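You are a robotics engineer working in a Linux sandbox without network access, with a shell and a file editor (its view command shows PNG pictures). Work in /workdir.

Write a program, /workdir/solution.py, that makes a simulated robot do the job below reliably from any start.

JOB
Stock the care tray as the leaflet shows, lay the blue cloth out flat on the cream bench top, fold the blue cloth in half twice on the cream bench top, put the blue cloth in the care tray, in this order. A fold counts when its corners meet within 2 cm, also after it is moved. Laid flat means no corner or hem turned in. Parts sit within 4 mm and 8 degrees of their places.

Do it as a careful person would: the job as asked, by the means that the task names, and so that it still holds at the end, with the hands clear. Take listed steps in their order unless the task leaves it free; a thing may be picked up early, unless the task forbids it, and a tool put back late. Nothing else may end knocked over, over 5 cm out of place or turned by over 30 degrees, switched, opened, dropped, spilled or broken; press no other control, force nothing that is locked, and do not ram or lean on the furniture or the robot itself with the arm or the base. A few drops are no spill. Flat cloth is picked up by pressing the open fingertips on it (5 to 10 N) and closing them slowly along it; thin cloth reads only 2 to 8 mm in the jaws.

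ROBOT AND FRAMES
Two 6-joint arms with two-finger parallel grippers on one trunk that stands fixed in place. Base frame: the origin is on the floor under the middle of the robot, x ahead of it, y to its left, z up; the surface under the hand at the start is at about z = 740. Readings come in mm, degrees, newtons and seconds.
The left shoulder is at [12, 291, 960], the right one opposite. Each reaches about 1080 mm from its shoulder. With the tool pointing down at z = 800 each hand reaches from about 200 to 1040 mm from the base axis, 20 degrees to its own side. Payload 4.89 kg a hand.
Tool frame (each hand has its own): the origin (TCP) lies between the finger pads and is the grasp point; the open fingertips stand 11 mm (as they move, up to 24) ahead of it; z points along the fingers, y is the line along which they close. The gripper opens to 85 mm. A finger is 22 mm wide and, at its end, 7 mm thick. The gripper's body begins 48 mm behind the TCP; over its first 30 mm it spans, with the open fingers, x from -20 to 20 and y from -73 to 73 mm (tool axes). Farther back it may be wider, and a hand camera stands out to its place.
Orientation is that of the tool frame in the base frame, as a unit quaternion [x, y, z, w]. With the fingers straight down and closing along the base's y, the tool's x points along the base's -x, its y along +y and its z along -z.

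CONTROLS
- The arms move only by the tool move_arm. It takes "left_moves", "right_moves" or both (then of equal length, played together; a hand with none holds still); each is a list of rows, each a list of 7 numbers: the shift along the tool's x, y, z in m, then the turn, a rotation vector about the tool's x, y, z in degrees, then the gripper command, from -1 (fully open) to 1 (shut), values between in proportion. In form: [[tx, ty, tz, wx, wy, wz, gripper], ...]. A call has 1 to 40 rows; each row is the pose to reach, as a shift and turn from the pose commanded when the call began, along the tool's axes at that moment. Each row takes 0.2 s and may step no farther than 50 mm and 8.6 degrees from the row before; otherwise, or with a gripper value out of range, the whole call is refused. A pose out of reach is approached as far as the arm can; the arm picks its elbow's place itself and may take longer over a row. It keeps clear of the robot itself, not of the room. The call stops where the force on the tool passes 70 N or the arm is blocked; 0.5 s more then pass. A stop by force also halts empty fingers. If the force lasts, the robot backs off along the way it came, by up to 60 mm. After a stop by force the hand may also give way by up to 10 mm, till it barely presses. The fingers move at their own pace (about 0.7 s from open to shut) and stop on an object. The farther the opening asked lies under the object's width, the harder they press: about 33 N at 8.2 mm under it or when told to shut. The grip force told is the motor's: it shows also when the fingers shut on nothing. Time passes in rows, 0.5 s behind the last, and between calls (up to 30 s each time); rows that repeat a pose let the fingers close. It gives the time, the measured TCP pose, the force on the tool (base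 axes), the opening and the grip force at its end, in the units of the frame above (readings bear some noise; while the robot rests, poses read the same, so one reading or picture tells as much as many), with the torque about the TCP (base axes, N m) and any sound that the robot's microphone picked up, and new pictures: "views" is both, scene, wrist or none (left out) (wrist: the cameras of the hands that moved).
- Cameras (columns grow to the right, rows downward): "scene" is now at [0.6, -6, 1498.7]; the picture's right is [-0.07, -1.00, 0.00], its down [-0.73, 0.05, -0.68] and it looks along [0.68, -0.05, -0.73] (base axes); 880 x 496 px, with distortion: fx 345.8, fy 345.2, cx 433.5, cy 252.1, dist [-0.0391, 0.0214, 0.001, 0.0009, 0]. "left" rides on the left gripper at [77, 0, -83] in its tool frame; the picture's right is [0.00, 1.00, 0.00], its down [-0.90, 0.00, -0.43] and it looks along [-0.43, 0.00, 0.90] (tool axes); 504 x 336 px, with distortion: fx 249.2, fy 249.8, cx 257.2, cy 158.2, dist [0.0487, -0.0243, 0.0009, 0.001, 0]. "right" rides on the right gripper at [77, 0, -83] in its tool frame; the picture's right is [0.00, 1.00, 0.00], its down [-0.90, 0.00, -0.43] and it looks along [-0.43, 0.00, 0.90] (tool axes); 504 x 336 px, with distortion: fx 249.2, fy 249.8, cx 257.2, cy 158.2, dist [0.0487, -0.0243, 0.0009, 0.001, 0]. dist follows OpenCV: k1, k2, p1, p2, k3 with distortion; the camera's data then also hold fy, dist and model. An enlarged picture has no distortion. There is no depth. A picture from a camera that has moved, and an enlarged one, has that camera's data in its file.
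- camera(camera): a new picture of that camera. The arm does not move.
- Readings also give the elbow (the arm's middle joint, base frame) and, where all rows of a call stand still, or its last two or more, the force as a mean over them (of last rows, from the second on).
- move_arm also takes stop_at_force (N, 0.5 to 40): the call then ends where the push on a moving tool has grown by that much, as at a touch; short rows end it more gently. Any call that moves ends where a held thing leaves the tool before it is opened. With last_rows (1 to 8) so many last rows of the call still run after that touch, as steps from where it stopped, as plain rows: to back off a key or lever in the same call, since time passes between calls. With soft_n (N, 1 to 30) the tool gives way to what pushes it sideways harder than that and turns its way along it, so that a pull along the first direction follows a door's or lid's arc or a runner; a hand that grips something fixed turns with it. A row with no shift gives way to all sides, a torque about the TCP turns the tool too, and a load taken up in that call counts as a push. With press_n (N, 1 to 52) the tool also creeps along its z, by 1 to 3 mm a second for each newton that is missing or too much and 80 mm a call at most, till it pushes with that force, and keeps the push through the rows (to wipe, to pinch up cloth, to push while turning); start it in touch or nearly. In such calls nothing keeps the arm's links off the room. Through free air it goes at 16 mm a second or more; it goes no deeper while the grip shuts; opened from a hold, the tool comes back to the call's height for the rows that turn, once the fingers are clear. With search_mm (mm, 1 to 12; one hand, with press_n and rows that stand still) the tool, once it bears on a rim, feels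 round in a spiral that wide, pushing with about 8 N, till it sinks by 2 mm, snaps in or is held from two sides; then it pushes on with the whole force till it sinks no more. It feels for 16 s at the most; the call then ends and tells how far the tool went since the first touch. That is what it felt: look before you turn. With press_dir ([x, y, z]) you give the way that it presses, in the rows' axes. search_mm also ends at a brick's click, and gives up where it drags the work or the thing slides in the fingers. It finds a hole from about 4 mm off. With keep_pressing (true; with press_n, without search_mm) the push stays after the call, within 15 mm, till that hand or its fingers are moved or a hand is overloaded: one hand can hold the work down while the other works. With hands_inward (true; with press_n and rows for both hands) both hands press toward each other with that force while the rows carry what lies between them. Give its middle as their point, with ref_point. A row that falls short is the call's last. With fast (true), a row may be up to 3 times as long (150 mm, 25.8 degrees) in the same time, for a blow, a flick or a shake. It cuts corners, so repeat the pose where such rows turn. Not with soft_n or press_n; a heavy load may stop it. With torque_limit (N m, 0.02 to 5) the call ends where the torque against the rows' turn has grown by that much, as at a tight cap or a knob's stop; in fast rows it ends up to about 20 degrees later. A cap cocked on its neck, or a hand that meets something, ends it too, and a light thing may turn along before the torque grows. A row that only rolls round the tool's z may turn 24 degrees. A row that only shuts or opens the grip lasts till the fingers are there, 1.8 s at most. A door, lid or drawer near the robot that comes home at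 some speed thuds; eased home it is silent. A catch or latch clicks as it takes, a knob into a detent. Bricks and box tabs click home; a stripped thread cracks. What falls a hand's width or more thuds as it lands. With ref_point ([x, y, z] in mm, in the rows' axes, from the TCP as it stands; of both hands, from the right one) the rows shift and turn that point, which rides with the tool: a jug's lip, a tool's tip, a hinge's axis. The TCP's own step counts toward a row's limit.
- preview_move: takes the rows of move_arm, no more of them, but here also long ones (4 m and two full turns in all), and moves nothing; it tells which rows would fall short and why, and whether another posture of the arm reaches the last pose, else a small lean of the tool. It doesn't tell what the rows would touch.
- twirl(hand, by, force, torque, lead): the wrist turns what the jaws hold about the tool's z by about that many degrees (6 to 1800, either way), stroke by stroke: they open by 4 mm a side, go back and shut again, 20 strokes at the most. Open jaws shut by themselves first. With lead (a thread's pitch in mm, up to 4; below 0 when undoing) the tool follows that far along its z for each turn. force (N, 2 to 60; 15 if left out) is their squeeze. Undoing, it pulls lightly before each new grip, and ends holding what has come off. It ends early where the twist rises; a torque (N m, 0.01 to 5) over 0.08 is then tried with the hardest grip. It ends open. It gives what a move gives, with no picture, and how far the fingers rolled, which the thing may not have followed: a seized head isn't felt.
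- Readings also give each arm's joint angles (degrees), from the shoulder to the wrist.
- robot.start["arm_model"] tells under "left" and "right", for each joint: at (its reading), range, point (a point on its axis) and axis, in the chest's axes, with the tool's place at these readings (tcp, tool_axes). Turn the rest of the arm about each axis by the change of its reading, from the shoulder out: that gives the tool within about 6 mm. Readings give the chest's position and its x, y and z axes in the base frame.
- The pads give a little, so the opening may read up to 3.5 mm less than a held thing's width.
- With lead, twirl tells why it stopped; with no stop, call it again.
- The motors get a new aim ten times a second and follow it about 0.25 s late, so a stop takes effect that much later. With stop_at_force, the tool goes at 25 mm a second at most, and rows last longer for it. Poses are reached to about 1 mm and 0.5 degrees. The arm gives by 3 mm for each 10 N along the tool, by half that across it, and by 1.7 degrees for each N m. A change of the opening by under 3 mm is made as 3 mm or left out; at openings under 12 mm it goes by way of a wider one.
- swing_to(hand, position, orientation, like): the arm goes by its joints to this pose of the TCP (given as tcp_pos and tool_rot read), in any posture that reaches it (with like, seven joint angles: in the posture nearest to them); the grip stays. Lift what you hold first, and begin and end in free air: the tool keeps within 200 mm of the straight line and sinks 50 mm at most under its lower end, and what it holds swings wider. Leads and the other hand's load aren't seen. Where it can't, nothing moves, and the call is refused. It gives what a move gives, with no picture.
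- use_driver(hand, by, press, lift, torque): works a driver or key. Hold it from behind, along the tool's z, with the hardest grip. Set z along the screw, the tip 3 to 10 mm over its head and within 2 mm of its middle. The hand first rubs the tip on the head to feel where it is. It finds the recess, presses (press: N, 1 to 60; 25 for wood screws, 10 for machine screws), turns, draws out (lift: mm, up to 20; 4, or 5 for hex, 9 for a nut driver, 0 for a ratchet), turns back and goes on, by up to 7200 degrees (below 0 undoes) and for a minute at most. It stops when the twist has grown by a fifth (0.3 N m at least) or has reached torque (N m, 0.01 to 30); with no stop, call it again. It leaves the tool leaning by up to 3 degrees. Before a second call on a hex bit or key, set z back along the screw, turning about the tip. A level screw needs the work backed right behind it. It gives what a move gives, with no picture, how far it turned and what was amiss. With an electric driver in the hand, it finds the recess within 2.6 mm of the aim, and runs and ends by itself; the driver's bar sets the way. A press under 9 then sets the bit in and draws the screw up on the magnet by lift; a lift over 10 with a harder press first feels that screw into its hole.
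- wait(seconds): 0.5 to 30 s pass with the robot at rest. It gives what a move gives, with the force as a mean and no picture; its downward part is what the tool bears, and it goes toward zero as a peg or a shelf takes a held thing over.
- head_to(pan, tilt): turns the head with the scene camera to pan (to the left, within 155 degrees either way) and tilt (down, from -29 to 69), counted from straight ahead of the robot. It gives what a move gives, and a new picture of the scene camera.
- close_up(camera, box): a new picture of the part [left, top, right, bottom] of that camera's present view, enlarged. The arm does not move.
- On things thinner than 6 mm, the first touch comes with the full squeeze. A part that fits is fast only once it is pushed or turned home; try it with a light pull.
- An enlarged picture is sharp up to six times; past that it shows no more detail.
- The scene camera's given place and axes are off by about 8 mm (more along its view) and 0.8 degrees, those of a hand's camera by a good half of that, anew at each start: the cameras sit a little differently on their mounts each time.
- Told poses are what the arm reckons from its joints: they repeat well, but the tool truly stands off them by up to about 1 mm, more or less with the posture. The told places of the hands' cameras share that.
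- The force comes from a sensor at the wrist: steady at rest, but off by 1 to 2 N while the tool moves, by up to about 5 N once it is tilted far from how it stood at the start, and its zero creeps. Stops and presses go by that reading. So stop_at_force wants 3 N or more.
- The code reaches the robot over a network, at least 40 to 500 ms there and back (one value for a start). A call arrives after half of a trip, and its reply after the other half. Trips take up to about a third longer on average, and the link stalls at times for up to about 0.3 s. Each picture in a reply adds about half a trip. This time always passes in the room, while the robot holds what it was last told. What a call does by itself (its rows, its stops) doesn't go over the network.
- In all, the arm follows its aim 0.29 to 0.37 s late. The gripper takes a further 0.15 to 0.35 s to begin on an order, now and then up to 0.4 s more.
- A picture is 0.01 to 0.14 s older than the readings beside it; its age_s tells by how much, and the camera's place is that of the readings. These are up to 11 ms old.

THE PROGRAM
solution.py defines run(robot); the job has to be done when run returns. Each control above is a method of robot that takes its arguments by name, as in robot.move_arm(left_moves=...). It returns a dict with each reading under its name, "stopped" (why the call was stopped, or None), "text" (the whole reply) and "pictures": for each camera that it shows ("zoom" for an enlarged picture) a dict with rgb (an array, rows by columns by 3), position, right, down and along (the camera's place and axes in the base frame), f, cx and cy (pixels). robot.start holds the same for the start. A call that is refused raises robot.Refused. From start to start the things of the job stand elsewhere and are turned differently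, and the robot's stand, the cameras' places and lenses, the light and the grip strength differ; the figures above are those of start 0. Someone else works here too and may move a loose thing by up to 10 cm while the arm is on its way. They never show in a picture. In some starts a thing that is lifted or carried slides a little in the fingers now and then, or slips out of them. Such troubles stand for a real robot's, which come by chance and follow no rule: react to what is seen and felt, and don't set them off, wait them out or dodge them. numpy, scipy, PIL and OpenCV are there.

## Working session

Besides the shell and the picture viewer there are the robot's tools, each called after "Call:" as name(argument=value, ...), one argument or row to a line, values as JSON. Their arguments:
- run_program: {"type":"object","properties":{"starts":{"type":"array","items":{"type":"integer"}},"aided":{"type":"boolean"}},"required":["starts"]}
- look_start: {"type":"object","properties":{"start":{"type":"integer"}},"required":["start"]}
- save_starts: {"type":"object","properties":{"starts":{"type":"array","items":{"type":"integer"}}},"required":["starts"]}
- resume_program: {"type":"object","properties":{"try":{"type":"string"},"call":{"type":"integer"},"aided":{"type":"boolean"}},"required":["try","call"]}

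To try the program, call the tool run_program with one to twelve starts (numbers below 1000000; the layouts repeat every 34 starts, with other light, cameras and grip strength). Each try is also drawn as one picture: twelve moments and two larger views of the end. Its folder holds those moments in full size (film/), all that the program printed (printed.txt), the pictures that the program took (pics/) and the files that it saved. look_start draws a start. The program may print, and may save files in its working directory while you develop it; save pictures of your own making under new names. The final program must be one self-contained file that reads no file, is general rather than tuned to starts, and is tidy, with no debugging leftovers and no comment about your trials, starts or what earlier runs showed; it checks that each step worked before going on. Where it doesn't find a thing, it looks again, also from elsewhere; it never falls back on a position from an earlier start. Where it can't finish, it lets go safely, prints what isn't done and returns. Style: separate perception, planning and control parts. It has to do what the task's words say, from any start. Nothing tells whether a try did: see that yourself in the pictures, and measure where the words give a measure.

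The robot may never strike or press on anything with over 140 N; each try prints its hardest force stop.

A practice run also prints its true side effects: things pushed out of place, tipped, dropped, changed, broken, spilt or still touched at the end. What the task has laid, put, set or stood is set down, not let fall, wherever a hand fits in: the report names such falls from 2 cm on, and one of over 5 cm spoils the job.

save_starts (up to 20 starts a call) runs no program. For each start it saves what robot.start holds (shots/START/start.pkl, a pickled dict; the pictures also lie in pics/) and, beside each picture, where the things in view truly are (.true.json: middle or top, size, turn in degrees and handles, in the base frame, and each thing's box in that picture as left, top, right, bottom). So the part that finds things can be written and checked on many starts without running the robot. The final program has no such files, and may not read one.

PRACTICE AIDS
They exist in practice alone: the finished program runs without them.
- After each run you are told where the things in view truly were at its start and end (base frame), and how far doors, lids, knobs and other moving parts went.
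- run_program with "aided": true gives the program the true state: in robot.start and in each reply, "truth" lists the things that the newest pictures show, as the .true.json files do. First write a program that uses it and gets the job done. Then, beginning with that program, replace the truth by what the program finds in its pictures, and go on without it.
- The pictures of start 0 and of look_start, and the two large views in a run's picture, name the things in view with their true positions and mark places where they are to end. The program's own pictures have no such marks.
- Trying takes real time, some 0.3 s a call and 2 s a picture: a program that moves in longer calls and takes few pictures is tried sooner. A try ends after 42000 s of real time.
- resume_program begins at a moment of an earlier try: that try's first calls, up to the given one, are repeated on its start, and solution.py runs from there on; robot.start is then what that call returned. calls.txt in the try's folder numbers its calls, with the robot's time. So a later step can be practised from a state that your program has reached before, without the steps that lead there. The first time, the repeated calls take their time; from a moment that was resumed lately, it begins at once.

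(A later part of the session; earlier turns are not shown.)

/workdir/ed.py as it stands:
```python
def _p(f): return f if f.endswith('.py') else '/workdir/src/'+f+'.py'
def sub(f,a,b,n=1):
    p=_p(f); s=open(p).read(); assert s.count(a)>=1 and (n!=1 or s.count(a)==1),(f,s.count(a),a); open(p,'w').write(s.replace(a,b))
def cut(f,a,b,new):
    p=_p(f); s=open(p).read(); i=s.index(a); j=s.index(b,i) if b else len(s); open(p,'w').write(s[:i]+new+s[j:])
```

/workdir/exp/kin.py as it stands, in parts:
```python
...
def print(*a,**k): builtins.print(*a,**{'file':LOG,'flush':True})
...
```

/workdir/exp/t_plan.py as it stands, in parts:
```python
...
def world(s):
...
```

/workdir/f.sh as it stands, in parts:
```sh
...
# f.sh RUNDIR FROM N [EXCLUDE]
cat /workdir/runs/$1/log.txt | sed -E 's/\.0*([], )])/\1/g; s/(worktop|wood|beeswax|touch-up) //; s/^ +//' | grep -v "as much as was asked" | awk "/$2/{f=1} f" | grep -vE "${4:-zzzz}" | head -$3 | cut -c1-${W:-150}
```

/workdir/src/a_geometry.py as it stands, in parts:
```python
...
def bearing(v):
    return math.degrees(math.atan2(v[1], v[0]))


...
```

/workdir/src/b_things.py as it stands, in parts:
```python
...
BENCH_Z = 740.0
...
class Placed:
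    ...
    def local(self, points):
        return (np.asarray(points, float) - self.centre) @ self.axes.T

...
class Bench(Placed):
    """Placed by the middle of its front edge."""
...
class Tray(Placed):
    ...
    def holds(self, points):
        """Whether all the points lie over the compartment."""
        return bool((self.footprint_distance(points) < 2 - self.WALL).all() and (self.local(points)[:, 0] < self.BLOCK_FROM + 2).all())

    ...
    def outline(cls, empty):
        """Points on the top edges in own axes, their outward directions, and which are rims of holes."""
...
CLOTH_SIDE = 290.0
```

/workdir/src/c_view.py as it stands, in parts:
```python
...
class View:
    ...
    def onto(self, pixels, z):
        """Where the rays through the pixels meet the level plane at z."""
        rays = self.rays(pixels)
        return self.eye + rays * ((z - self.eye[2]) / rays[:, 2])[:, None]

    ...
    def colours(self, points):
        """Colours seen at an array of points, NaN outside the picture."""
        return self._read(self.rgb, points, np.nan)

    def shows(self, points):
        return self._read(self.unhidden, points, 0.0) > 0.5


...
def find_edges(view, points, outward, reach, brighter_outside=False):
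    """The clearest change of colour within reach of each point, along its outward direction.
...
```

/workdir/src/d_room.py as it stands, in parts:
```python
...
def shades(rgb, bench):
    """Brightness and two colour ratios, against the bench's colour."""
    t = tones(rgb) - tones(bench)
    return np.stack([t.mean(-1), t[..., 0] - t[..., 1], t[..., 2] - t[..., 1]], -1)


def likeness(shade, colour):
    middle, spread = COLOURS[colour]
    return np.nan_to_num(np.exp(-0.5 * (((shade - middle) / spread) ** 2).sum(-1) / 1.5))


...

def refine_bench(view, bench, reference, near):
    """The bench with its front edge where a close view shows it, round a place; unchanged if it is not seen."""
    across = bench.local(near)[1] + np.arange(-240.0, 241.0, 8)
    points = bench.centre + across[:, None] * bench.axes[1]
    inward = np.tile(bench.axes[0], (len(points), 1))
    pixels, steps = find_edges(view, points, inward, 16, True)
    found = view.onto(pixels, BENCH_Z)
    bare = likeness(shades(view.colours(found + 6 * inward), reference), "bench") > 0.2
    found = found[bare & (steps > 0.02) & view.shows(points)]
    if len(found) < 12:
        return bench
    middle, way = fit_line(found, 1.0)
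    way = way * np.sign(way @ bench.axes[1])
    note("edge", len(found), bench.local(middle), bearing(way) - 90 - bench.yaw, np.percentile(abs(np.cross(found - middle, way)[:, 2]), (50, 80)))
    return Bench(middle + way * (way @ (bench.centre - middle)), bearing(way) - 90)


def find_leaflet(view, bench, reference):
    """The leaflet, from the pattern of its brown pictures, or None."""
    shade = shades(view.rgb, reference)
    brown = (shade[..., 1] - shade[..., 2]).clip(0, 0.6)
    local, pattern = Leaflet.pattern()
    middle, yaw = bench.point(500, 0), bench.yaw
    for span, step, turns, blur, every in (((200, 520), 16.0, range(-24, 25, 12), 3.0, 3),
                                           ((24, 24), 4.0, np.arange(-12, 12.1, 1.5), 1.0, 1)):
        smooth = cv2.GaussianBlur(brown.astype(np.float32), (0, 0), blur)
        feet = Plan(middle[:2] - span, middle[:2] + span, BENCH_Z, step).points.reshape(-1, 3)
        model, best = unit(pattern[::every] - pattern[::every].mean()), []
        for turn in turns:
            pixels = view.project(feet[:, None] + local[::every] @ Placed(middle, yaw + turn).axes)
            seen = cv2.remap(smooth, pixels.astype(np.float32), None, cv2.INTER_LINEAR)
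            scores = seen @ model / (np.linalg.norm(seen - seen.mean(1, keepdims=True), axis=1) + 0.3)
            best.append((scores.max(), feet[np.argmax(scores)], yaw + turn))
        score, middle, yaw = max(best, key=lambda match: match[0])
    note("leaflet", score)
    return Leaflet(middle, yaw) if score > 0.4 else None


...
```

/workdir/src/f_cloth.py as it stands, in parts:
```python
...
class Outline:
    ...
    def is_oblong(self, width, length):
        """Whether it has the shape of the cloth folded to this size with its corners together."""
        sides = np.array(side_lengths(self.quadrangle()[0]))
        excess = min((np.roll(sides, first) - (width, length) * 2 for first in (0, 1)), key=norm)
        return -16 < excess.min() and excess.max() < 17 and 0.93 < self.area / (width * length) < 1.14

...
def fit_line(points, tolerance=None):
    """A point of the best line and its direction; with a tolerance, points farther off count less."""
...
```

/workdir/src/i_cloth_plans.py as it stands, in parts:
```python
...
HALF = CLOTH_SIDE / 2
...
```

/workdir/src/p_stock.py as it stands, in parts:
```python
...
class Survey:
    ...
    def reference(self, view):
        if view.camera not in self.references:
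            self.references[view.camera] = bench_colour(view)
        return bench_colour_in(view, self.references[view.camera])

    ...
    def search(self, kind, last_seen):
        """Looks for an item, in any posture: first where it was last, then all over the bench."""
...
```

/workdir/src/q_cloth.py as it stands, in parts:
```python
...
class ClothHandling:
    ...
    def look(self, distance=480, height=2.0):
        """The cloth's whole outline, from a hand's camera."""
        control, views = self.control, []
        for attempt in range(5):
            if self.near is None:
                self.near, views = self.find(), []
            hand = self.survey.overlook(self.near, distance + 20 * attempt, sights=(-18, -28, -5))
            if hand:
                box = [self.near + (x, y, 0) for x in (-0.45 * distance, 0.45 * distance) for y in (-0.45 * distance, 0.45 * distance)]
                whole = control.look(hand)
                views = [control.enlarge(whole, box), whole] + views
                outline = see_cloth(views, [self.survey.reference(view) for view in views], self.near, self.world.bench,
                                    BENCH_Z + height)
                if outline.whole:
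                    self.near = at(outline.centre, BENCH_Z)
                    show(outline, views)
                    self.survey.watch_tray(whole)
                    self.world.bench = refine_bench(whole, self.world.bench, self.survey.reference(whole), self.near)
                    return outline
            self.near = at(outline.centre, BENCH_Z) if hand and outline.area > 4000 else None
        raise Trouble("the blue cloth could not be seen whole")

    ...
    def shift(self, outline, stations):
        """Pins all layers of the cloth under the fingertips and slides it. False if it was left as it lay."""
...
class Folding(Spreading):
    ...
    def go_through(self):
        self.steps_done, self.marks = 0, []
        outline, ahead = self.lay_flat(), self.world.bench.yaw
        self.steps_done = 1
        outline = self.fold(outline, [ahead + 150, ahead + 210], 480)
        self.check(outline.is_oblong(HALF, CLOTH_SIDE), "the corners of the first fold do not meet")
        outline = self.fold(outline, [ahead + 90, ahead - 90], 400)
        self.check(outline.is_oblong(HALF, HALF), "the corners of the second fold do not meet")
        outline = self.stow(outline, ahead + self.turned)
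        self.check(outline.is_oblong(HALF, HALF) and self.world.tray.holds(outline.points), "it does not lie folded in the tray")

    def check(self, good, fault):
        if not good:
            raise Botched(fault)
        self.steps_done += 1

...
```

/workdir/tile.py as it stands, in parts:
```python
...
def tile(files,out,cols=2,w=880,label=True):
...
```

View /workdir/v/a.png

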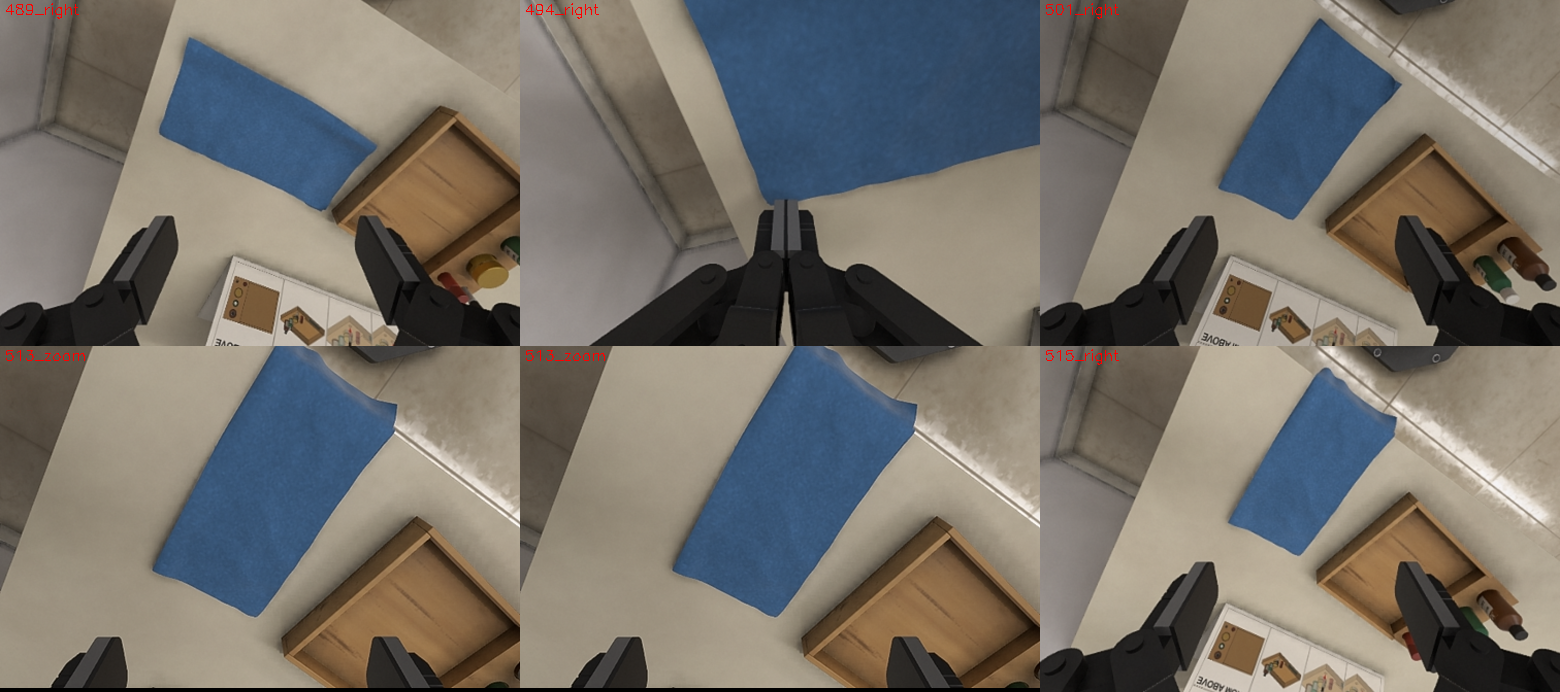

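```bash
cd /workdir && for d in runs/059* runs/072* runs/075*; do grep -m1 " edge " $d/log.txt | awk '{print $4,$5,$6}' | sed -E 's/,.*\]//'; done | tr '\n' ';'; echo; for d in runs/059* runs/072* runs/075*; do grep " edge " $d/log.txt | tail -n +2 | awk -v d=${d#runs/} '{split($5,a,/[\[,]/); if (a[2]>1.5||a[2]<-1.5) print d,$2,$4,a[2],$6}'; done | tr '\n' ';'; echo; grep -n "def fit_line" -A16 src/a_geometry.py; sed -n '/#600 GAP/,/#689 GAP/p' runs/075_start50/log.txt | grep -v "TRUE\|edge\|agrees" | sed -E 's/\.0*([], )])/\1/g' | cut -c1-170
```

```text
36 [-1.4 3.09;17 [-0.2 0.05;30 [-1.3 0.31;61 [-2. 0.23;58 [-2. 0.21;58 [-1.4 0.30;61 [-2.3 0.16;56 [-2.6 0.19;23 [-1.1 0.20;26 [-2.5 0.17;61 [-1.6 0.07;21 [-1.5 0.25;16 [-1. 0.10;30 [-0.3 0.22;40 [-2. 0.36;61 [-2.1 0.13;61 [-2.7 0.33;32 [-2.7 0.14;39 [-0.7 -0.14;40 [-1.5 0.43;20 [1. 0.14;51 [-0.7 0.33;47 [3.6 0.17;29 [-2.3 0.13;47 [-0.8 0.26;37 [-7. 3.83;15 [0.8 0.26;54 [0.8 0.27;20 [-2.8 0.05;30 [-1. 0.23;61 [-2.5 0.21;61 [-2.8 -0.02;61 [-2.3 -0.03;61 [-2. 0.35;47 [-1.5 0.30;
059_start12 #206 52 7.1 -2.90;059_start15 #216 19 5.4 -1.43;059_start15 #268 35 -5.5 -0.02;059_start15 #281 32 3.1 0.06;059_start15 #292 44 2.2 -0.08;059_start15 #336 38 -5.9 0.18;059_start15 #353 23 4.7 0.67;072_start35 #432 35 -3.2 2.10;072_start40 #410 25 1.8 0.47;072_start41 #485 31 -3.6 2.06;072_start41 #499 22 2.2 -2.03;072_start41 #596 16 -6.7 0.18;075_start46 #206 42 6.8 -3.66;075_start47 #429 14 -9.3 0.10;075_start48 #325 17 1.7 -0.30;075_start48 #630 17 -10.7 -0.05;075_start48 #643 57 11.1 0.10;075_start48 #816 22 -1.7 -0.14;075_start48 #970 19 1.7 0.04;075_start48 #981 36 -2.5 0.15;075_start49 #241 34 -3.7 1.93;075_start49 #455 30 -11.6 0.09;075_start49 #469 41 -16.3 -0.02;075_start49 #483 32 3.4 0.03;075_start49 #494 39 -3.8 -0.01;075_start49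 #505 35 4.3 -0.02;075_start49 #519 41 -5.6 0.01;075_start49 #530 43 -14.8 -0.03;075_start49 #541 43 -12.9 0.04;075_start49 #552 43 -14.9 -0.05;075_start55 #415 30 -10.3 0.52;
 1152 #600 GAP fold ((4 [-0,4,1]) (11 [-8,-3,7])) sil [294,144,296,144] [296,142,300,136] 3.92 0.51
 1152 #600 at [[284,316,9],[275,26,1],[267,23,8],[284,312,8]]
 1171 #606 SHIFT ((0 0 [3.1,0.7,1.4]) (0 0 [0.8,-1.2,1.2]))
 1180 #611 tray wrong 1
 1180 #611 GAP shifted ((12 [-4,8,8]) (4 [4,-1,1])) sil [144,297,145,293] [139,299,136,295] 4.45 0.51
 1194 #617 SHIFT ((0 0 [2.8,-0.7,1.3]) (10 10 [4.8,1.9,1.1]))
 1204 #625 tray wrong 1
 1204 #625 CLASP 10.5 [[-18,170],[-17,37],[282,32],[280,172]] true [[281,32,8],[-8,30,-11],[-17,36,5],[277,33,7]]
 1220 #631 scooped (-0/33 10/26)
 1224 #633 clasped ((2 4.32) (2 2.28)) [[278,34,8],[-12,29,10],[-16,38,13],[274,36,7]]
 1228 #635 PIC 635 drift [-4.5,3,0] [[278,35,8],[198,28,89],[198,36,92],[274,36,7]]
 1228 #636 PIC 636 drift [-5,4,0] [[278,35,8],[198,28,89],[198,36,92],[274,36,7]]
 1232 #638 down [[285,34,5],[261,30,26],[261,38,28],[282,37,6]]
 1244 #644 GAP fold 21 [0,2,3,1] [[19,0,0],[-2,3,0],[13,-2,11]] sil [150,157,151,149] [147,158,150,150] 3.20 0.28
 1244 #644 at [[285,33,4],[298,31,15],[304,33,4],[283,36,4]]
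 1266 #650 SHIFT ((0 0 [2,1.6,2.1]) (4 0 [3.4,1.9,2]))
 1274 #655 GAP shifted 21 [0,2,3,1] [[0,-19,0],[3,2,0],[-2,-12,12]] sil [155,146,149,148] [157,140,152,144] 3.41 0.27
 1288 #661 SHIFT ((0 0 [2.4,0.6,2.8]) (0 0 [2.7,0.9,2.1]))
 1299 #669 tray wrong 1
 1299 #669 CLASP 12.3 [[-18,186],[-19,37],[126,33],[123,191]] true [[-18,55,-4],[-21,39,11],[-18,34,-4],[-15,55,-2]]
 1316 #675 scooped (0/33 0/26)
 1319 #677 clasped ((3.60 6.90) (3.20 4.10)) [[-17,59,12],[-22,41,16],[-18,36,13],[-14,58,12]]
 1335 #683 PIC 683 hang [[-1,-52,-7],[1,-70,-2],[-1,-75,-6],[-0,-53,-12]]
 1348 #689 tray wrong 2
 1348 #689 GAP stow 31 [2,3,0,1] [[3,23,1],[-6,29,8],[3,4,12]] sil [156,151,156,159] [154,144,155,147] 10 0.29
```

```bash
cd /workdir && sed -n 1,150p src/p_stock.py
```

```text
# ======================================================================================
# The steps of the job
# ======================================================================================

class Survey:
    """Finds the things and keeps the world up to date."""

    def __init__(self, control):
        self.control, self.world, self.references = control, control.world, {}

    def reference(self, view):
        if view.camera not in self.references:
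            self.references[view.camera] = bench_colour(view)
        return bench_colour_in(view, self.references[view.camera])

    def first_look(self):
        control, world = self.control, self.world
        control.rest()
        world.bench = find_bench(control.turn_head((720, 0, BENCH_Z)))
        view = control.turn_head(world.bench.point(250, -100))
        world.leaflet = find_leaflet(view, world.bench, self.reference(view))
        self.find_tray()
        self.calibrate()
        view = control.look("scene")
        world.bench = find_bench(view)
        world.leaflet = find_leaflet(view, world.bench, self.reference(view))

    def find_tray(self):
        """From the head, and from other angles of the head if it is not seen at once."""
        control, world = self.control, self.world
        for aside in (None, -300, 300):
            view = control.look("scene") if aside is None else control.turn_head(world.bench.point(250, aside))
            rough = spot_tray(view, world.bench, self.reference(view))
            if rough is None:
                continue
            close = control.enlarge(view, rough.centre, 200)
            if not world.empty_holes():
                yaw = rough.yaw if abs(wrap(rough.yaw - world.tray.yaw)) < 90 else rough.yaw + 180
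                world.tray = Tray(rough.centre, yaw)
                return
            score, tray = max((match_holes(close, Tray(rough.centre, rough.yaw + turn), world.empty_holes(), 25, 7)
                               for turn in (0, 180)), key=lambda match: match[0])
            if score > 0.3:
                world.tray = fit_tray([close], [tray], world.empty_holes(), control.mounts)[0]
                return
        raise Trouble("the care tray was not found")

    def calibrate(self):
        """Finds how the cameras sit on their mounts from several views of the tray."""
        control, world = self.control, self.world
        tray, views, guesses = world.tray, [], []
        corners = [tray.point(u, v, 35) for u in (-155, 155) for v in (-112, 112)]
        for hand in HANDS:
            arm = control.arms[hand]
            target = tray.point(45, 0, 35)
            facing = bearing(target - arm.base)
            for turn, distance, sight in ((-85, 290, (-18, 0)), (-40, 400, (-15, 20)), (0, 250, (-18, 0)),
                                          (0, 430, (-30, 0)), (40, 400, (-15, -20)), (85, 290, (-18, 0))):
                pose = arm.viewpoint(target, distance, facing + turn, sight)
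                if pose is None or pose.p[2] < BENCH_Z + 150 or control.travel(hand, pose, FULL_OPENING):
                    continue
                whole = control.look(hand)
                view = control.enlarge(whole, corners, 12)
                score, guess = match_holes(view, tray, LEAFLET_ORDER, 40, 4)
                if score > 0.3:
                    views.append(view)
                    guesses.append(guess)
                if distance > 420 or hand not in self.references:
                    self.references[hand] = bench_colour(whole)
            control.rest([hand])
        cameras = [hand for hand in HANDS if sum(view.camera == hand for view in views) >= 2]
        if not cameras:
            raise Trouble("the hand cameras did not see the care tray")
        world.tray, control.mounts, _ = fit_tray(views, guesses, LEAFLET_ORDER, control.mounts, cameras)
        close = control.look_closely("scene", corners, 20)
        guess = match_holes(close, tray, LEAFLET_ORDER, 25, 4)[1]
        control.mounts = fit_tray([close], [guess], LEAFLET_ORDER, control.mounts, ["scene"], world.tray)[1]

    def spot_items(self, view, kinds, plan):
        """Notes those of the kinds that the view shows upright on the bench."""
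        for kind in kinds:
            middles = self.world.resting_places(plan, kind) + UP * kind.height / 2
            score, item = spot_item([view], [self.reference(view)], kind, middles, [UP])
            if score > 0.5:
                self.world.items[kind] = item

    def find_items(self):
        """Looks over the bench round the tray from the head."""
        control, world = self.control, self.world
        whole = control.look("scene")
        cloth = spot_cloth(whole, self.reference(whole), world.bench)
        world.heap = None if cloth is None else cloth[::15] + UP * 5
        middle = world.bench.local(world.tray.centre)[1]
        corners = [world.bench.point(u, middle + v, z) for u in (0, 560) for v in (-560, 260) for z in (0, 110)]
        view = control.enlarge(whole, corners)
        self.spot_items(view, world.empty_holes(), Plan(np.min(corners, 0), np.max(corners, 0), BENCH_Z, 3.5))

    def overlook(self, target, distance=380, sights=(-25, -5)):
        """Brings a hand's camera over the target. Returns that hand, or None."""
        control = self.control
        for hand in sorted(HANDS, key=lambda hand: apart(control.arms[hand].base, target)):
            arm = control.arms[hand]
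            for sight in sights:
                pose = arm.viewpoint(target, distance, bearing(target - arm.base), (sight, 0))
                if pose:
                    control.rest([OTHER[hand]])
                    if not control.travel(hand, pose, FULL_OPENING):
                        return hand
        return None

    def search(self, kind, last_seen):
        """Looks for an item, in any posture: first where it was last, then all over the bench."""
        world, tried, best = self.world, [], (0.55, None)
        across = world.bench.local(world.tray.centre)[1]
        targets = [world.bench.point(u, across + v) for v in (-270, 0, -500, 230) for u in (350, 140)]
        for target in ([] if last_seen is None else [at(last_seen, BENCH_Z)]) + targets:
            for middle in self.likely_places(kind, target):
                if best[0] < 0.68 and all(apart(middle, other) > 25 for other in tried):
                    tried.append(middle)
                    best = max(best, self.examine(kind, middle), key=lambda each: each[0])
            if best[0] >= 0.68:
                break
        if best[1]:
            world.items[kind] = best[1]
        return best[1]

    def likely_places(self, kind, target):
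        """Up to three places round the target where a hand's camera sees something like the item."""
        hand = self.world.bench.inset(target) > -100 and self.overlook(target, sights=(-14, -28, -5))
        if not hand:
            return []
        view, middles = self.control.look(hand), []
        places = self.world.resting_places(Plan.around(target, 210, BENCH_Z, 3.5), kind, True)
        for _ in range(3):
            score, guess = max((spot_item([view], [self.reference(view)], kind, *posture)
                                for posture in itertools.islice(postures(kind, places), 2)), key=lambda each: each[0])
            note("search", kind.name, score, guess and (guess.foot, guess.axis))
            if score < 0.2:
                break
            middles.append(middle_of(guess))
            places = places[np.hypot(*(places - middles[-1]).T[:2]) > 60]
        return middles

    def examine(self, kind, middle):
        """Looks at a place from three sides to tell how an item rests there. Returns the share of it seen, and the item."""
        control, world, hand = self.control, self.world, self.overlook(middle, 330, (-16, -28, -5))
        if not hand:
            return 0.0, None
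```

```bash
cd /workdir && grep -n "def fit_line" -A14 src/*.py | cut -d- -f3-; python3 - <<'E'
import re,glob
import numpy as np
for tag in ('fold','stow'):
    R=[]
    for f in sorted(glob.glob('runs/0[5-7][0-9]_*/log.txt')):
        if int(f[5:8])<56: continue
        for l in open(f):
            m=re.search(r'GAP %s (\d+) .* sil \[(.*?)\] \[(.*?)\] ([\d.]+) ([\d.]+)'%tag,l)
            if m:
                q=np.array(eval(m[2])); R.append((int(m[1]),int(q.max()-145),int(q.min()-145),round(float(m[4]))))
    print(tag,' '.join('%d:%d/%d/%d'%r for r in sorted(R)))
E
sed -n 51,147p src/f_cloth.py
```

```text
src/f_cloth.py:160:def fit_line(points, tolerance=None):
    """A point of the best line and its direction; with a tolerance, points farther off count less."""
    weights = np.ones(len(points))
    for _ in range(4 if tolerance else 1):
        middle = weights @ points / weights.sum()
        way = np.linalg.svd((points - middle) * np.sqrt(weights)[:, None], full_matrices=False)[2][0]
        weights = 1 / (1 + (np.cross(points - middle, way)[:, 2] / (tolerance or 1)) ** 2) ** 2
    return middle, way


def meeting(first, second):
    return first[0] + first[1] * cross(second[0] - first[0], second[1])[2] / (cross(first[1], second[1])[2] or 1e-6)


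def side_distance(points, first, last):
fold 8:4/-6/6 8:6/-1/3 8:8/-3/7 9:5/0/3 9:5/4/3 9:6/-3/4 9:6/0/4 10:5/1/4 10:5/2/3 10:8/0/4 11:5/2/5 11:6/4/6 12:4/0/5 12:5/3/6 12:6/1/5 12:9/-4/9 12:9/1/5 13:8/-1/3 14:6/1/2 14:7/-2/6 14:7/1/5 15:4/0/3 15:5/0/4 15:5/1/4 15:5/1/8 16:6/0/3 17:5/-2/5 17:8/-3/8 21:12/4/3 23:7/2/6
stow 9:6/0/2 9:9/-2/3 9:9/2/3 11:7/5/5 11:9/0/3 12:2/-1/3 12:9/0/6 12:11/-1/3 12:14/-1/5 13:4/0/5 13:4/1/1 13:5/1/3 13:7/0/3 13:14/-4/5 14:6/0/2 14:6/1/5 14:8/2/4 14:10/-2/4 14:13/-1/6 14:16/-3/3 14:17/0/6 15:8/2/4 16:12/-1/5 16:12/2/6 17:9/0/2 17:12/2/6 18:12/-2/9 19:7/-1/3 19:19/-3/9 24:16/-2/5 26:18/-2/14 31:14/6/10
    def _tips(self):
        ahead, behind = (np.roll(self.points, shift, 0) - self.points for shift in (-25, 25))
        angles = np.degrees(np.arctan2(np.cross(ahead, behind)[:, 2], (ahead * behind).sum(1))) % 360
        tips = []
        for index in np.flatnonzero((angles == ndimage.minimum_filter1d(angles, 41, mode="wrap")) & (angles < 148)):
            point = self.points[index]
            legs = [self.run(index + 8 * way, 70 * way) for way in (1, -1)]
            lines = [fit_line(leg) for leg in legs]
            ways = [way * np.sign(way @ (middle - point)) for middle, way in lines]
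            angle = (bearing(ways[1]) - bearing(ways[0])) % 360
            bent = max(abs(np.cross(np.vstack([leg, point]) - middle, way)[:, 2]).max()
                       for leg, (middle, way) in zip(legs, lines))
            squareness = math.exp(-0.5 * ((angle - 90) / 12) ** 2 - 0.5 * (bent / 5) ** 2)
            tips.append(Tip(point, bearing(ahead[index]) + angles[index] / 2, int(index), float(angles[index]), squareness))
        return tips

    def edge(self, index):
        """Any point of the outline, as a tip."""
        points = self.run(index - 15, 31)
        return Tip(points[15], bearing(points[-1] - points[0]) + 90, index % len(self.points), 180.0, 0.0)

    def bulge(self, first, last):
        """How far the outline strays from the straight line, on its way from one tip to another."""
        points = self.run(first.index, (last.index - first.index) % len(self.points))
        return float(abs(np.cross(points - first.point, unit(last.point - first.point))[:, 2]).max())

    def quadrangle(self):
        """The corners of the four lines that fit the outline, anticlockwise, and the outline's distances from them."""
        box = cv2.boxPoints(cv2.minAreaRect(self.points[:, :2].astype(np.float32)))
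        corners = sorted((at(corner, self.centre[2]) for corner in box), key=lambda corner: bearing(corner - self.centre))
        for _ in range(3):
            sides = np.array([side_distance(self.points, corners[i], corners[(i + 1) % 4]) for i in range(4)])
            lines = []
            for i in range(4):
                own = self.points[sides.argmin(0) == i]
                lines.append(fit_line(own, 3.0) if len(own) > 10 else (corners[i], unit(corners[(i + 1) % 4] - corners[i])))
            corners = [meeting(lines[i - 1], lines[i]) for i in range(4)]
        return np.array(corners), np.min([side_distance(self.points, corners[i - 1], corners[i]) for i in range(4)], 0)

    def nearest(self, point):
        return self.points[np.argmin(np.linalg.norm(self.points - point, axis=1))]

    def corners(self):
        """Its four corners, anticlockwise, on the bench top; of a corner that is turned in, the middle of the crease."""
        corners = []
        for corner in self.quadrangle()[0]:
            outermost, nearest = self.points[np.argmax(self.points @ unit(corner - self.centre))], self.nearest(corner)
            corners.append(at(nearest if apart(nearest, corner) > 7 and (corner - outermost) @ (corner - self.centre) > 0
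                              else outermost, BENCH_Z))
        return np.array(corners)

    def whole_corner(self, corner):
        """Where the hems beside a corner meet."""
        index = int(np.argmin(np.linalg.norm(self.points - corner, axis=1)))
        for skipped in (24, 45):
            hems = [fit_line(self.run(index + skipped * way, 40 * way)) for way in (1, -1)]
            if abs(hems[0][1] @ hems[1][1]) < 0.45:
                break
        return at(meeting(*hems), BENCH_Z)

    def bluntness(self, corner):
        """How much is missing of the tip at a corner."""
        tip = self.whole_corner(corner)
        return apart(self.nearest(tip), tip) * np.sign((tip - corner) @ at(corner - self.centre))

    def is_open(self):
        """Whether it shows four corners, so that smoothing can do the rest."""
        corners = self.corners()
        return (self.area > 0.82 * CLOTH_SIDE ** 2 and min(side_lengths(corners)) > 0.8 * CLOTH_SIDE
                and max(map(self.bluntness, corners)) < 50)

    def is_flat(self, leeway=0.0):
        """Whether it is the whole square, with no corner or hem turned in."""
        corners = self.corners()
        return (self.area > (CLOTH_SIDE - 1.5 - leeway) ** 2 and min(side_lengths(corners)) > CLOTH_SIDE - 5 - 2 * leeway
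                and abs(apart(*corners[::2]) - apart(*corners[1::2])) < 14 + 6 * leeway and max(map(self.bluntness, corners)) < SMALLEST_EAR)

    def is_oblong(self, width, length):
        """Whether it has the shape of the cloth folded to this size with its corners together."""
        sides = np.array(side_lengths(self.quadrangle()[0]))
        excess = min((np.roll(sides, first) - (width, length) * 2 for first in (0, 1)), key=norm)
        return -16 < excess.min() and excess.max() < 17 and 0.93 < self.area / (width * length) < 1.14

    def agrees(self, views, references):
        """Whether the views show the cloth just inside this outline and none just outside it."""
        points = self.points[::5]
        outward = np.cross(np.roll(points, -2, 0) - np.roll(points, 2, 0), UP)
        outward *= 9 / np.linalg.norm(outward, axis=1, keepdims=True)
        wrong, seen = 0, 0
        for view, reference in zip(views, references):
            shown = view.shows(points - outward) & view.shows(points + outward)
            bare = likeness(shades(view.colours(points - outward), reference), "bench") > 0.1
            wrong += (shown & (bare | (blueness(view, reference, points + outward) > 0.7))).sum()
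            seen += shown.sum()
        note("agrees", wrong, seen)
        return wrong <= 0.3 * seen
```

```bash
cd /workdir && python3 - <<'E'
from ed import *
cut('d_room','def refine_bench(','def find_leaflet(','''def sight_edge(view, bench, reference, near):
    """Points of the bench's front edge round a place, as a close view shows them."""
    across = bench.local(near)[1] + np.arange(-240.0, 241.0, 8)
    points = bench.centre + across[:, None] * bench.axes[1]
    inward = np.tile(bench.axes[0], (len(points), 1))
    pixels, steps = find_edges(view, points, inward, 12, True)
    found = view.onto(pixels, BENCH_Z)
    bare = likeness(shades(view.colours(found + 6 * inward), reference), "bench") > 0.2
    return found[bare & (steps > 0.02) & view.shows(points)]


def refine_bench(bench, points):
    """The bench with its front edge on the line that most of the points lie on.

    They come from many views, between which the joints and glints on the floor shift."""
    u, v, _ = bench.local(points).T
    lines = itertools.product(np.arange(-12, 12.1, 0.5), np.radians(np.arange(-1, 1.01, 0.1)))
    close = max((abs(u - offset - slope * v) < 1.2 for offset, slope in lines), key=np.sum)
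    if close.sum() < 40:
        return bench
    middle, way = fit_line(points[close], 1.0)
    way = way * np.sign(way @ bench.axes[1])
    return Bench(middle + way * (way @ (bench.centre - middle)), bearing(way) - 90)


''')
sub('q_cloth','''                    self.world.bench = refine_bench(whole, self.world.bench, self.survey.reference(whole), self.near)
''','''                    self.survey.watch_edge(whole, self.near)
''')
sub('f_cloth','def is_oblong(self, width, length):','def is_oblong(self, width, length, leeway):')
sub('f_cloth','excess.max() < 17 and','excess.max() < leeway and')
sub('q_cloth','is_oblong(HALF, CLOTH_SIDE)','is_oblong(HALF, CLOTH_SIDE, 17)')
sub('q_cloth','is_oblong(HALF, HALF), "the','is_oblong(HALF, HALF, 11.5), "the')
sub('q_cloth','''        self.check(outline.is_oblong(HALF, HALF) and self.world.tray.holds(outline.points), "it does not lie folded in the tray")''','''        self.check(outline.is_oblong(HALF, HALF, 15) and self.world.tray.holds(outline.points),
                   "it does not lie folded in the tray")''')
E
grep -n "def find_leaflet" src/d_room.py; sed -n 150,496p src/p_stock.py
```

```text
120:def find_leaflet(view, bench, reference):
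            return 0.0, None
        arm, views, found = control.arms[hand], [control.look_closely(hand, middle, 85)], [(0.0, 0.0, None)]
        for aside in (24, -24):
            pose = arm.viewpoint(middle, 330, bearing(middle - arm.base), (-16, aside))
            if pose and not control.travel(hand, pose, FULL_OPENING):
                views.append(control.look_closely(hand, middle, 85))
        references = [self.reference(view) for view in views]
        places = world.resting_places(Plan.around(middle, 45, BENCH_Z, 3.5), kind, True, -1e3)
        sunk = next(postures(kind, world.seats_for(kind)))
        for posture, likelihood in zip([sunk, *postures(kind, places)], (1.0, 1.0, 1.0, 0.85)):
            score, rough = spot_item(views, references, kind, *posture)
            if score > 0.2:
                middles = Plan.around(middle_of(rough), 10, middle_of(rough)[2], 2.0).points.reshape(-1, 3)
                item, share = locate_item(views, references, world.tray, rough, middles)
                t = truth(kind.name); note("examine", len(views), score, share, item and (middle_of(item), bearing(item.axis), rise_of(item.axis)), t and item and (middle_of(item) - t["centre"], t["tilt"]))
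                if item and all(item_distance(other, middle_of(item)) > 0 for other in world.standing() if other.kind is not kind):
                    found.append((likelihood * (share + 0.3 * score), share, right_way_round(views, item)))
        return max(found, key=lambda each: each[0])[1:]

    def measure(self, hand, known, search, whole=None):
        """Measures an item within search of its known place. Returns the view, the item or None, and the share seen."""
        control, kind, middle = self.control, known.kind, middle_of(known)
        view = control.enlarge(whole or control.look(hand), [known.foot, known.foot + known.axis * kind.height],
                               search + kind.radius)
        middles = Plan.around(middle, search, middle[2], 1.5).points.reshape(-1, 3)
        item, share = locate_item([view], [self.reference(view)], self.world.tray, known, middles)
        t = truth(kind.name)
        note("measure", kind.name, share, item and (item.foot, item.axis), t and item and middle_of(item) - t["centre"])
        if item and upright(item):
            item = Item(kind, at(item.foot, known.foot[2]), UP)
        return view, item if share > (0.52 if upright(known) else 0.4) else None, share

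    def check_tray(self, hand):
        """Measures the tray again from a hand near it, also if it has been moved. False if it is not seen."""
        control, world = self.control, self.world
        whole, empty = control.look(hand), world.empty_holes()
        for guess in (world.tray, None):
            guess = guess or match_holes(whole, world.tray, empty, 120, 20)[1]
            view = control.enlarge(whole, [guess.point(u, v, 30) for u in (40, 155) for v in (-112, 112)], 10)
            tray, _, share = fit_tray([view], [guess], empty, control.mounts)
            t = truth("care tray")
            note("tray", share, tray.point(105, 0) - world.tray.point(105, 0), tray.yaw, t and (tray.centre - t["centre"], t["yaw"]))
            if share > 0.15:
                world.tray = tray
                return True
        return False

    def watch_tray(self, view):
        """Finds the stocked tray anew if the view shows that it has been moved. True if it had to."""
        control, world = self.control, self.world
        if tray_unmoved(view, self.reference(view), world.tray):
            return False
        control.rest()
        self.find_tray()
        hand = self.overlook(world.tray.centre, 420, (-8, -25))
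        if hand:
            above = control.look(hand)
            world.tray = match_border(above, self.reference(above), world.tray)
        t = truth("care tray"); note("TRAY ANEW", world.tray.centre, world.tray.yaw, t and (t["centre"], t["yaw"]))
        return True

    def glance_at_tray(self):
        """Follows the stocked tray from the head alone, while the hands are busy."""
        control, world = self.control, self.world
        known, view = world.tray, control.turn_head(world.tray.centre)
        if not tray_unmoved(view, self.reference(view), known):
            self.find_tray()
            view = control.look_closely("scene", world.tray.centre, 220)
            found = match_border(view, self.reference(view), world.tray)
            world.tray = found if apart(found.centre, known.centre) + 2 * abs(wrap(found.yaw - known.yaw)) > 18 else known
            t = truth("care tray"); note("TRAY GLANCE", found.centre, found.yaw, known.centre, known.yaw, t and (t["centre"], t["yaw"]))


class Handling:
    """Takes, carries and puts down the items."""

    def __init__(self, control, survey):
        self.control, self.survey, self.world = control, survey, control.world
        self.skin, self.last_seen, self.misses = None, {}, 0

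    def take(self, hand, item, pose_for, opening):
        """Grips an item, measured once more from over it; pose_for gives the hand's pose for the item."""
        control, kind = self.control, item.kind
        pose = pose_for(item)
        rise = max(kind.height * max(item.axis[2], 0) + item.foot[2] - pose.p[2], 0) + 45
        if control.travel(hand, Pose(pose.p + UP * rise, pose.R), opening):
            return False
        del self.world.items[kind]
        self.last_seen[kind] = item.foot
        _, seen, _ = self.survey.measure(hand, item, 20)
        if not seen or apart(seen.foot, item.foot) > 12:
            return False
        pose = pose_for(seen)
        control.move({hand: [Pose(pose.p + UP * (rise - 15), pose.R)]})
        if not control.move({hand: [pose]}, 15, stop_at_force=8):
            control.move({hand: [pose]})
            if self.close_on(hand, seen):
                self.skin = item_skin(self.look_at_load(hand), control.carried(hand))
                return True
        self.let_go(hand, kind, opening)
        return False

    def close_on(self, hand, item):
        control = self.control
        control.grip([hand], grip_width(item, control.pose(hand).R[:, 1]) - 9)
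        note("grip", control.opening(hand), control.state[hand + "_grip_force"])
        pose = control.pose(hand)
        middle, axis = pose.R.T @ (middle_of(item) - pose.p) * (1, 0, 1), pose.R.T @ item.axis
        control.loads[hand] = Item(item.kind, middle - axis * item.kind.height / 2, axis)
        return self.gripping(hand)

    def gripping(self, hand):
        control = self.control
        return (abs(control.opening(hand) - grip_width(control.loads[hand], (0, 1, 0)) + 1) < 3.5
                and control.state[hand + "_grip_force"] > 8)

    def look_at_load(self, hand):
        item = self.control.carried(hand)
        ends = [item.foot - item.axis * 35, item.foot + item.axis * item.kind.height]
        return self.control.look_closely(hand, ends, item.kind.radius + 8)

    def check_load(self, hand):
        """Looks how far the held item has slid in the fingers. None if it is gone."""
        control, load = self.control, self.control.loads[hand]
        self.last_seen[load.kind] = control.carried(hand).foot
        if not self.gripping(hand):
            note("LOST", control.opening(hand))
            return None
        slide = item_slide(self.look_at_load(hand), control.carried(hand), self.skin) if upright(control.carried(hand)) else 0.0
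        t, known = truth(load.kind.name), control.carried(hand)
        if abs(slide) > 2: note(" held", slide, "true", t and (control.pose(hand).R.T @ (t["centre"] - middle_of(known)), t["tilt"], t["yaw"]))
        if abs(slide) > 2:
            control.loads[hand] = Item(load.kind, load.foot - slide * load.axis, load.axis)
        return slide

    def carry(self, hand, goal):
        """Lifts the held item and takes it to the pose that goal gives. False if it is no longer held well."""
        control = self.control
        stopped = control.lift([hand], max(20.0, BENCH_Z + Tray.RIM + 14 - control.carried(hand).foot[2]), 15)
        slide = self.check_load(hand)
        if stopped or slide is None or slide > 12:
            return False
        stopped = control.travel(hand, goal(), pace=28)
        slide = self.check_load(hand)
        if stopped and slide is not None:
            stopped = control.travel(hand, goal(), pace=28)
        return slide is not None and not stopped

    def holding_over(self, hand, foot, axes):
        """The hand's pose that has the held item's foot at that place."""
        return Pose(foot - axes @ self.control.loads[hand].foot, axes)

    def put_down(self, hand):
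        """Lowers what the hand holds till it rests, and lets go."""
        control = self.control
        item, now = control.carried(hand), control.pose(hand)
        self.last_seen[item.kind] = item.foot
        if self.gripping(hand):
            control.move({hand: [Pose(at(now.p, BENCH_Z + 10), now.R)]}, 6, stop_at_force=4)
        self.let_go(hand, item.kind, grip_width(item, now.R[:, 1]) + 16)

    def let_go(self, hand, kind, opening=None):
        self.control.grip([hand], opening or open_for(kind))
        self.control.loads[hand] = None
        self.control.lift([hand], kind.height - kind.hold + 50)

    def take_upright(self, item, grasp):
        return self.take(grasp.hand, item, lambda seen: grasp_pose(seen.kind, seen.foot, grasp.yaw, grasp.pitch),
                         open_for(item.kind))

    def relay(self, item):
        """Moves an item that no hand can take to its hole from where it stands."""
        plan = plan_relay(self.control.arms, self.world, item)
        note("relay", plan)
        if plan:
            grasp, place = plan
            self.control.rest([OTHER[grasp.hand]])
            if self.take_upright(item, grasp):
                axes = tool_axes(grasp.seat_yaw, grasp.pitch)
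                self.carry(grasp.hand, lambda: self.holding_over(grasp.hand, place + UP * 30, axes))
                self.put_down(grasp.hand)
        self.world.items.pop(item.kind, None)

    def right(self, item):
        """Stands a fallen item up, or at least moves it to where it can be stood up."""
        plan = plan_righting(self.control.arms, self.world, item, 0.5 + 2.5 * self.misses)
        note("righting", plan and (plan[0], plan[1].p, plan[1].R[:, 2], plan[2], plan[3].p, plan[3].R[:, 2]))
        self.misses = self.misses + 1 if plan else 0
        if plan is None:
            return self.nudge(item)
        hand, take, opening, put = plan
        self.control.rest([OTHER[hand]])
        planned = Placed(middle_of(item), bearing(item.axis))
        if self.take(hand, item, lambda seen: moved_with([take], planned, Placed(middle_of(seen), bearing(seen.axis)))[0], opening):
            self.misses = 0
            self.carry(hand, lambda: Pose(put.p + UP * 40, put.R))
            self.put_down(hand)

    def nudge(self, item):
        """Drags a fallen item away from what keeps the fingers from it."""
        control, plan = self.control, plan_nudge(self.control.arms, self.world, item)
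        note("nudge", plan and (plan[0], plan[1], plan[2][0].p, plan[2][1].p - plan[2][0].p))
        if plan:
            hand, opening, (first, last) = plan
            control.rest([OTHER[hand]])
            if not control.travel(hand, Pose(first.p + UP * 45, first.R), opening):
                control.move({hand: [Pose(first.p + UP * 2, first.R)]}, 10, stop_at_force=8)
                now = control.pose(hand)
                note("nudge at", now.p - first.p, control.force(hand))
                control.play({hand: [Pose(now.p + share * (last.p - first.p), now.R) for share in np.linspace(-0.4, 1, 15).clip(0)]},
                             press_n=5)
                note("nudge end", control.pose(hand).p - last.p, control.force(hand))
                control.lift([hand], 60, 15)
        self.last_seen[item.kind] = middle_of(self.world.items.pop(item.kind))


class Stocking(Handling):
    """Puts the items into their holes in the leaflet's order."""

    def run(self):
        self.survey.find_items()
        for kind in self.world.empty_holes():
            if kind not in self.world.items:
                self.survey.search(kind, None)
        for kind in self.world.empty_holes():
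            if not any(self.attempt(kind) for _ in range(14)):
                raise Trouble(f"the {kind.name} is not in its hole")

    def attempt(self, kind):
        control, world = self.control, self.world
        item = world.items.get(kind) or self.survey.search(kind, self.last_seen.get(kind))
        if not item:
            raise Trouble(f"the {kind.name} was not found")
        if not upright(item):
            self.right(item)
            return False
        seat = world.tray.hole(kind, Tray.FLOOR)
        if norm(item.foot - seat) < 6:
            world.stocked.append(kind)
            return True
        plans = plan_grasps(control.arms, world, item, seat)
        if not plans:
            self.relay(item)
            return False
        hand = plans[0].hand
        control.rest([OTHER[hand]])
        label = self.inspect(hand, kind)
        if kind not in world.items:
            return False
        turn = None if label is None else wrap(world.tray.yaw - 90 - label)
        plans = plan_grasps({hand: control.arms[hand]}, world, world.items[kind], seat, turn)
        if not (plans and self.take_upright(world.items[kind], plans[0]) and self.seat(kind, plans[0])):
            return False
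        world.stocked.append(kind)
        if turn is not None:
            self.turn_label(kind, wrap(turn - (plans[0].seat_yaw - plans[0].yaw)))
        if not self.is_seated(hand, kind):
            world.stocked.remove(kind)
            self.last_seen[kind] = seat
        return kind in world.stocked

    def inspect(self, hand, kind):
        """Looks at an item and its neighbours from near by. Returns the bearing of its label, if it has one."""
        control, world = self.control, self.world
        arm, sightings, label = control.arms[hand], [], None
        self.last_seen[kind] = foot = world.items[kind].foot
        for turn, sight in ((0, (-28, 0)), (0, (-5, 36)), (0, (-5, -36)), (70, (-5, 36)), (-70, (-5, -36))):
            pose = arm.viewpoint(foot + UP * 35, 290, bearing(foot - arm.base) + turn, sight)
            if pose is None or control.travel(hand, pose, FULL_OPENING):
                continue
            whole = control.look(hand)
            self.survey.spot_items(whole, world.empty_holes(), Plan.around(foot, 160, BENCH_Z, 2.5))
            view, item, share = self.survey.measure(hand, world.items[kind], 20, whole)
            if item:
                sightings = [each for each in sightings if apart(each[1].foot, item.foot) < 15] + [(share, item, view)]
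                item = world.items[kind] = max(sightings, key=lambda each: each[0])[1]
                foot = item.foot
                if kind.label:
                    label = label_bearing(kind, sum(label_votes(view, self.survey.reference(view), item)
                                                    for _, _, view in sightings))
            if (item and (label is not None or not kind.label)) or (not sightings and sight[1]):
                break
        if not sightings:
            del world.items[kind]
        note("label", label, truth(kind.name) and (truth(kind.name)["yaw"] - 90) % 360)
        return label

    def seat(self, kind, grasp):
        control, world, hand = self.control, self.world, grasp.hand
        axes = tool_axes(grasp.seat_yaw, grasp.pitch)

        def over(height):
            return self.holding_over(hand, world.tray.hole(kind, height), axes)

        if self.carry(hand, lambda: over(Tray.RIM + 14)):
            for attempt in range(3):
                self.survey.check_tray(hand)
                if apart(control.pose(hand).p, over(0).p) > 10 and control.travel(hand, over(Tray.RIM + 14), pace=28):
                    break
                for _ in range(2):
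                    control.move({hand: [over(Tray.BLOCK_TOP + 4)]}, 15)
                control.move({hand: [over(Tray.FLOOR - 8)]}, 4, stop_at_force=5)
                note("down", control.pose(hand).p - over(Tray.FLOOR).p, control.force(hand))
                if attempt and control.pose(hand).p[2] > over(Tray.FLOOR + 8).p[2]:
                    control.play({hand: [control.pose(hand)] * 3}, press_n=8, search_mm=5,
                                 press_dir=(axes.T @ -UP).tolist())
                    note("spiral", control.pose(hand).p - over(Tray.FLOOR).p, control.force(hand))
                if control.pose(hand).p[2] < over(Tray.FLOOR + 8).p[2]:
                    self.let_go(hand, kind)
                    return True
                control.lift([hand], 20)
                if self.check_load(hand) is None:
                    break
            if self.gripping(hand):
                place = world.roomy_places(control.pose(hand).p, kind)[0]
                control.travel(hand, self.holding_over(hand, place + UP * 30, axes), pace=28)
        self.put_down(hand)
        return False

    def is_seated(self, hand, kind):
        seated = Item(kind, self.world.tray.hole(kind, Tray.FLOOR), UP)
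        view = self.control.look_closely(hand, [seated.foot, seated.foot + UP * kind.height], kind.radius + 15)
        item, share = fit_item([view], self.world.tray, seated, (1, 1, 3), 0.7)
        good = share > 0.55 and norm(item.foot - seated.foot) < 5.5
        if not good or share < 0.75: note("seated", share, item.foot - seated.foot, item.axis)
        return good

    def turn_label(self, kind, turn):
        """Turns a seated item in its hole, stroke by stroke, till its label faces as the tray's does."""
        control, world = self.control, self.world
        seat = world.tray.hole(kind, Tray.FLOOR)
        for _ in range(4):
            stroke = abs(turn) > 4 and plan_stroke(control.arms, world, kind, turn)
            if not stroke:
                return
            hand, pitch, first, last = stroke
            note("stroke", stroke)
            control.rest([OTHER[hand]])
            if control.travel(hand, grasp_pose(kind, seat, first, pitch, kind.height - kind.hold + 35), open_for(kind)):
                return
            if not control.move({hand: [grasp_pose(kind, seat, first, pitch)]}, 15, stop_at_force=8):
                control.grip([hand], 2 * kind.radius - 5)
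                count = math.ceil(abs(last - first) / 7.5)
                poses = [grasp_pose(kind, seat, yaw, pitch, 2) for yaw in np.linspace(first, last, count + 1)]
                control.play({hand: poses + [grasp_pose(kind, seat, last, pitch)]})
                turn -= last - first
            self.let_go(hand, kind)
```

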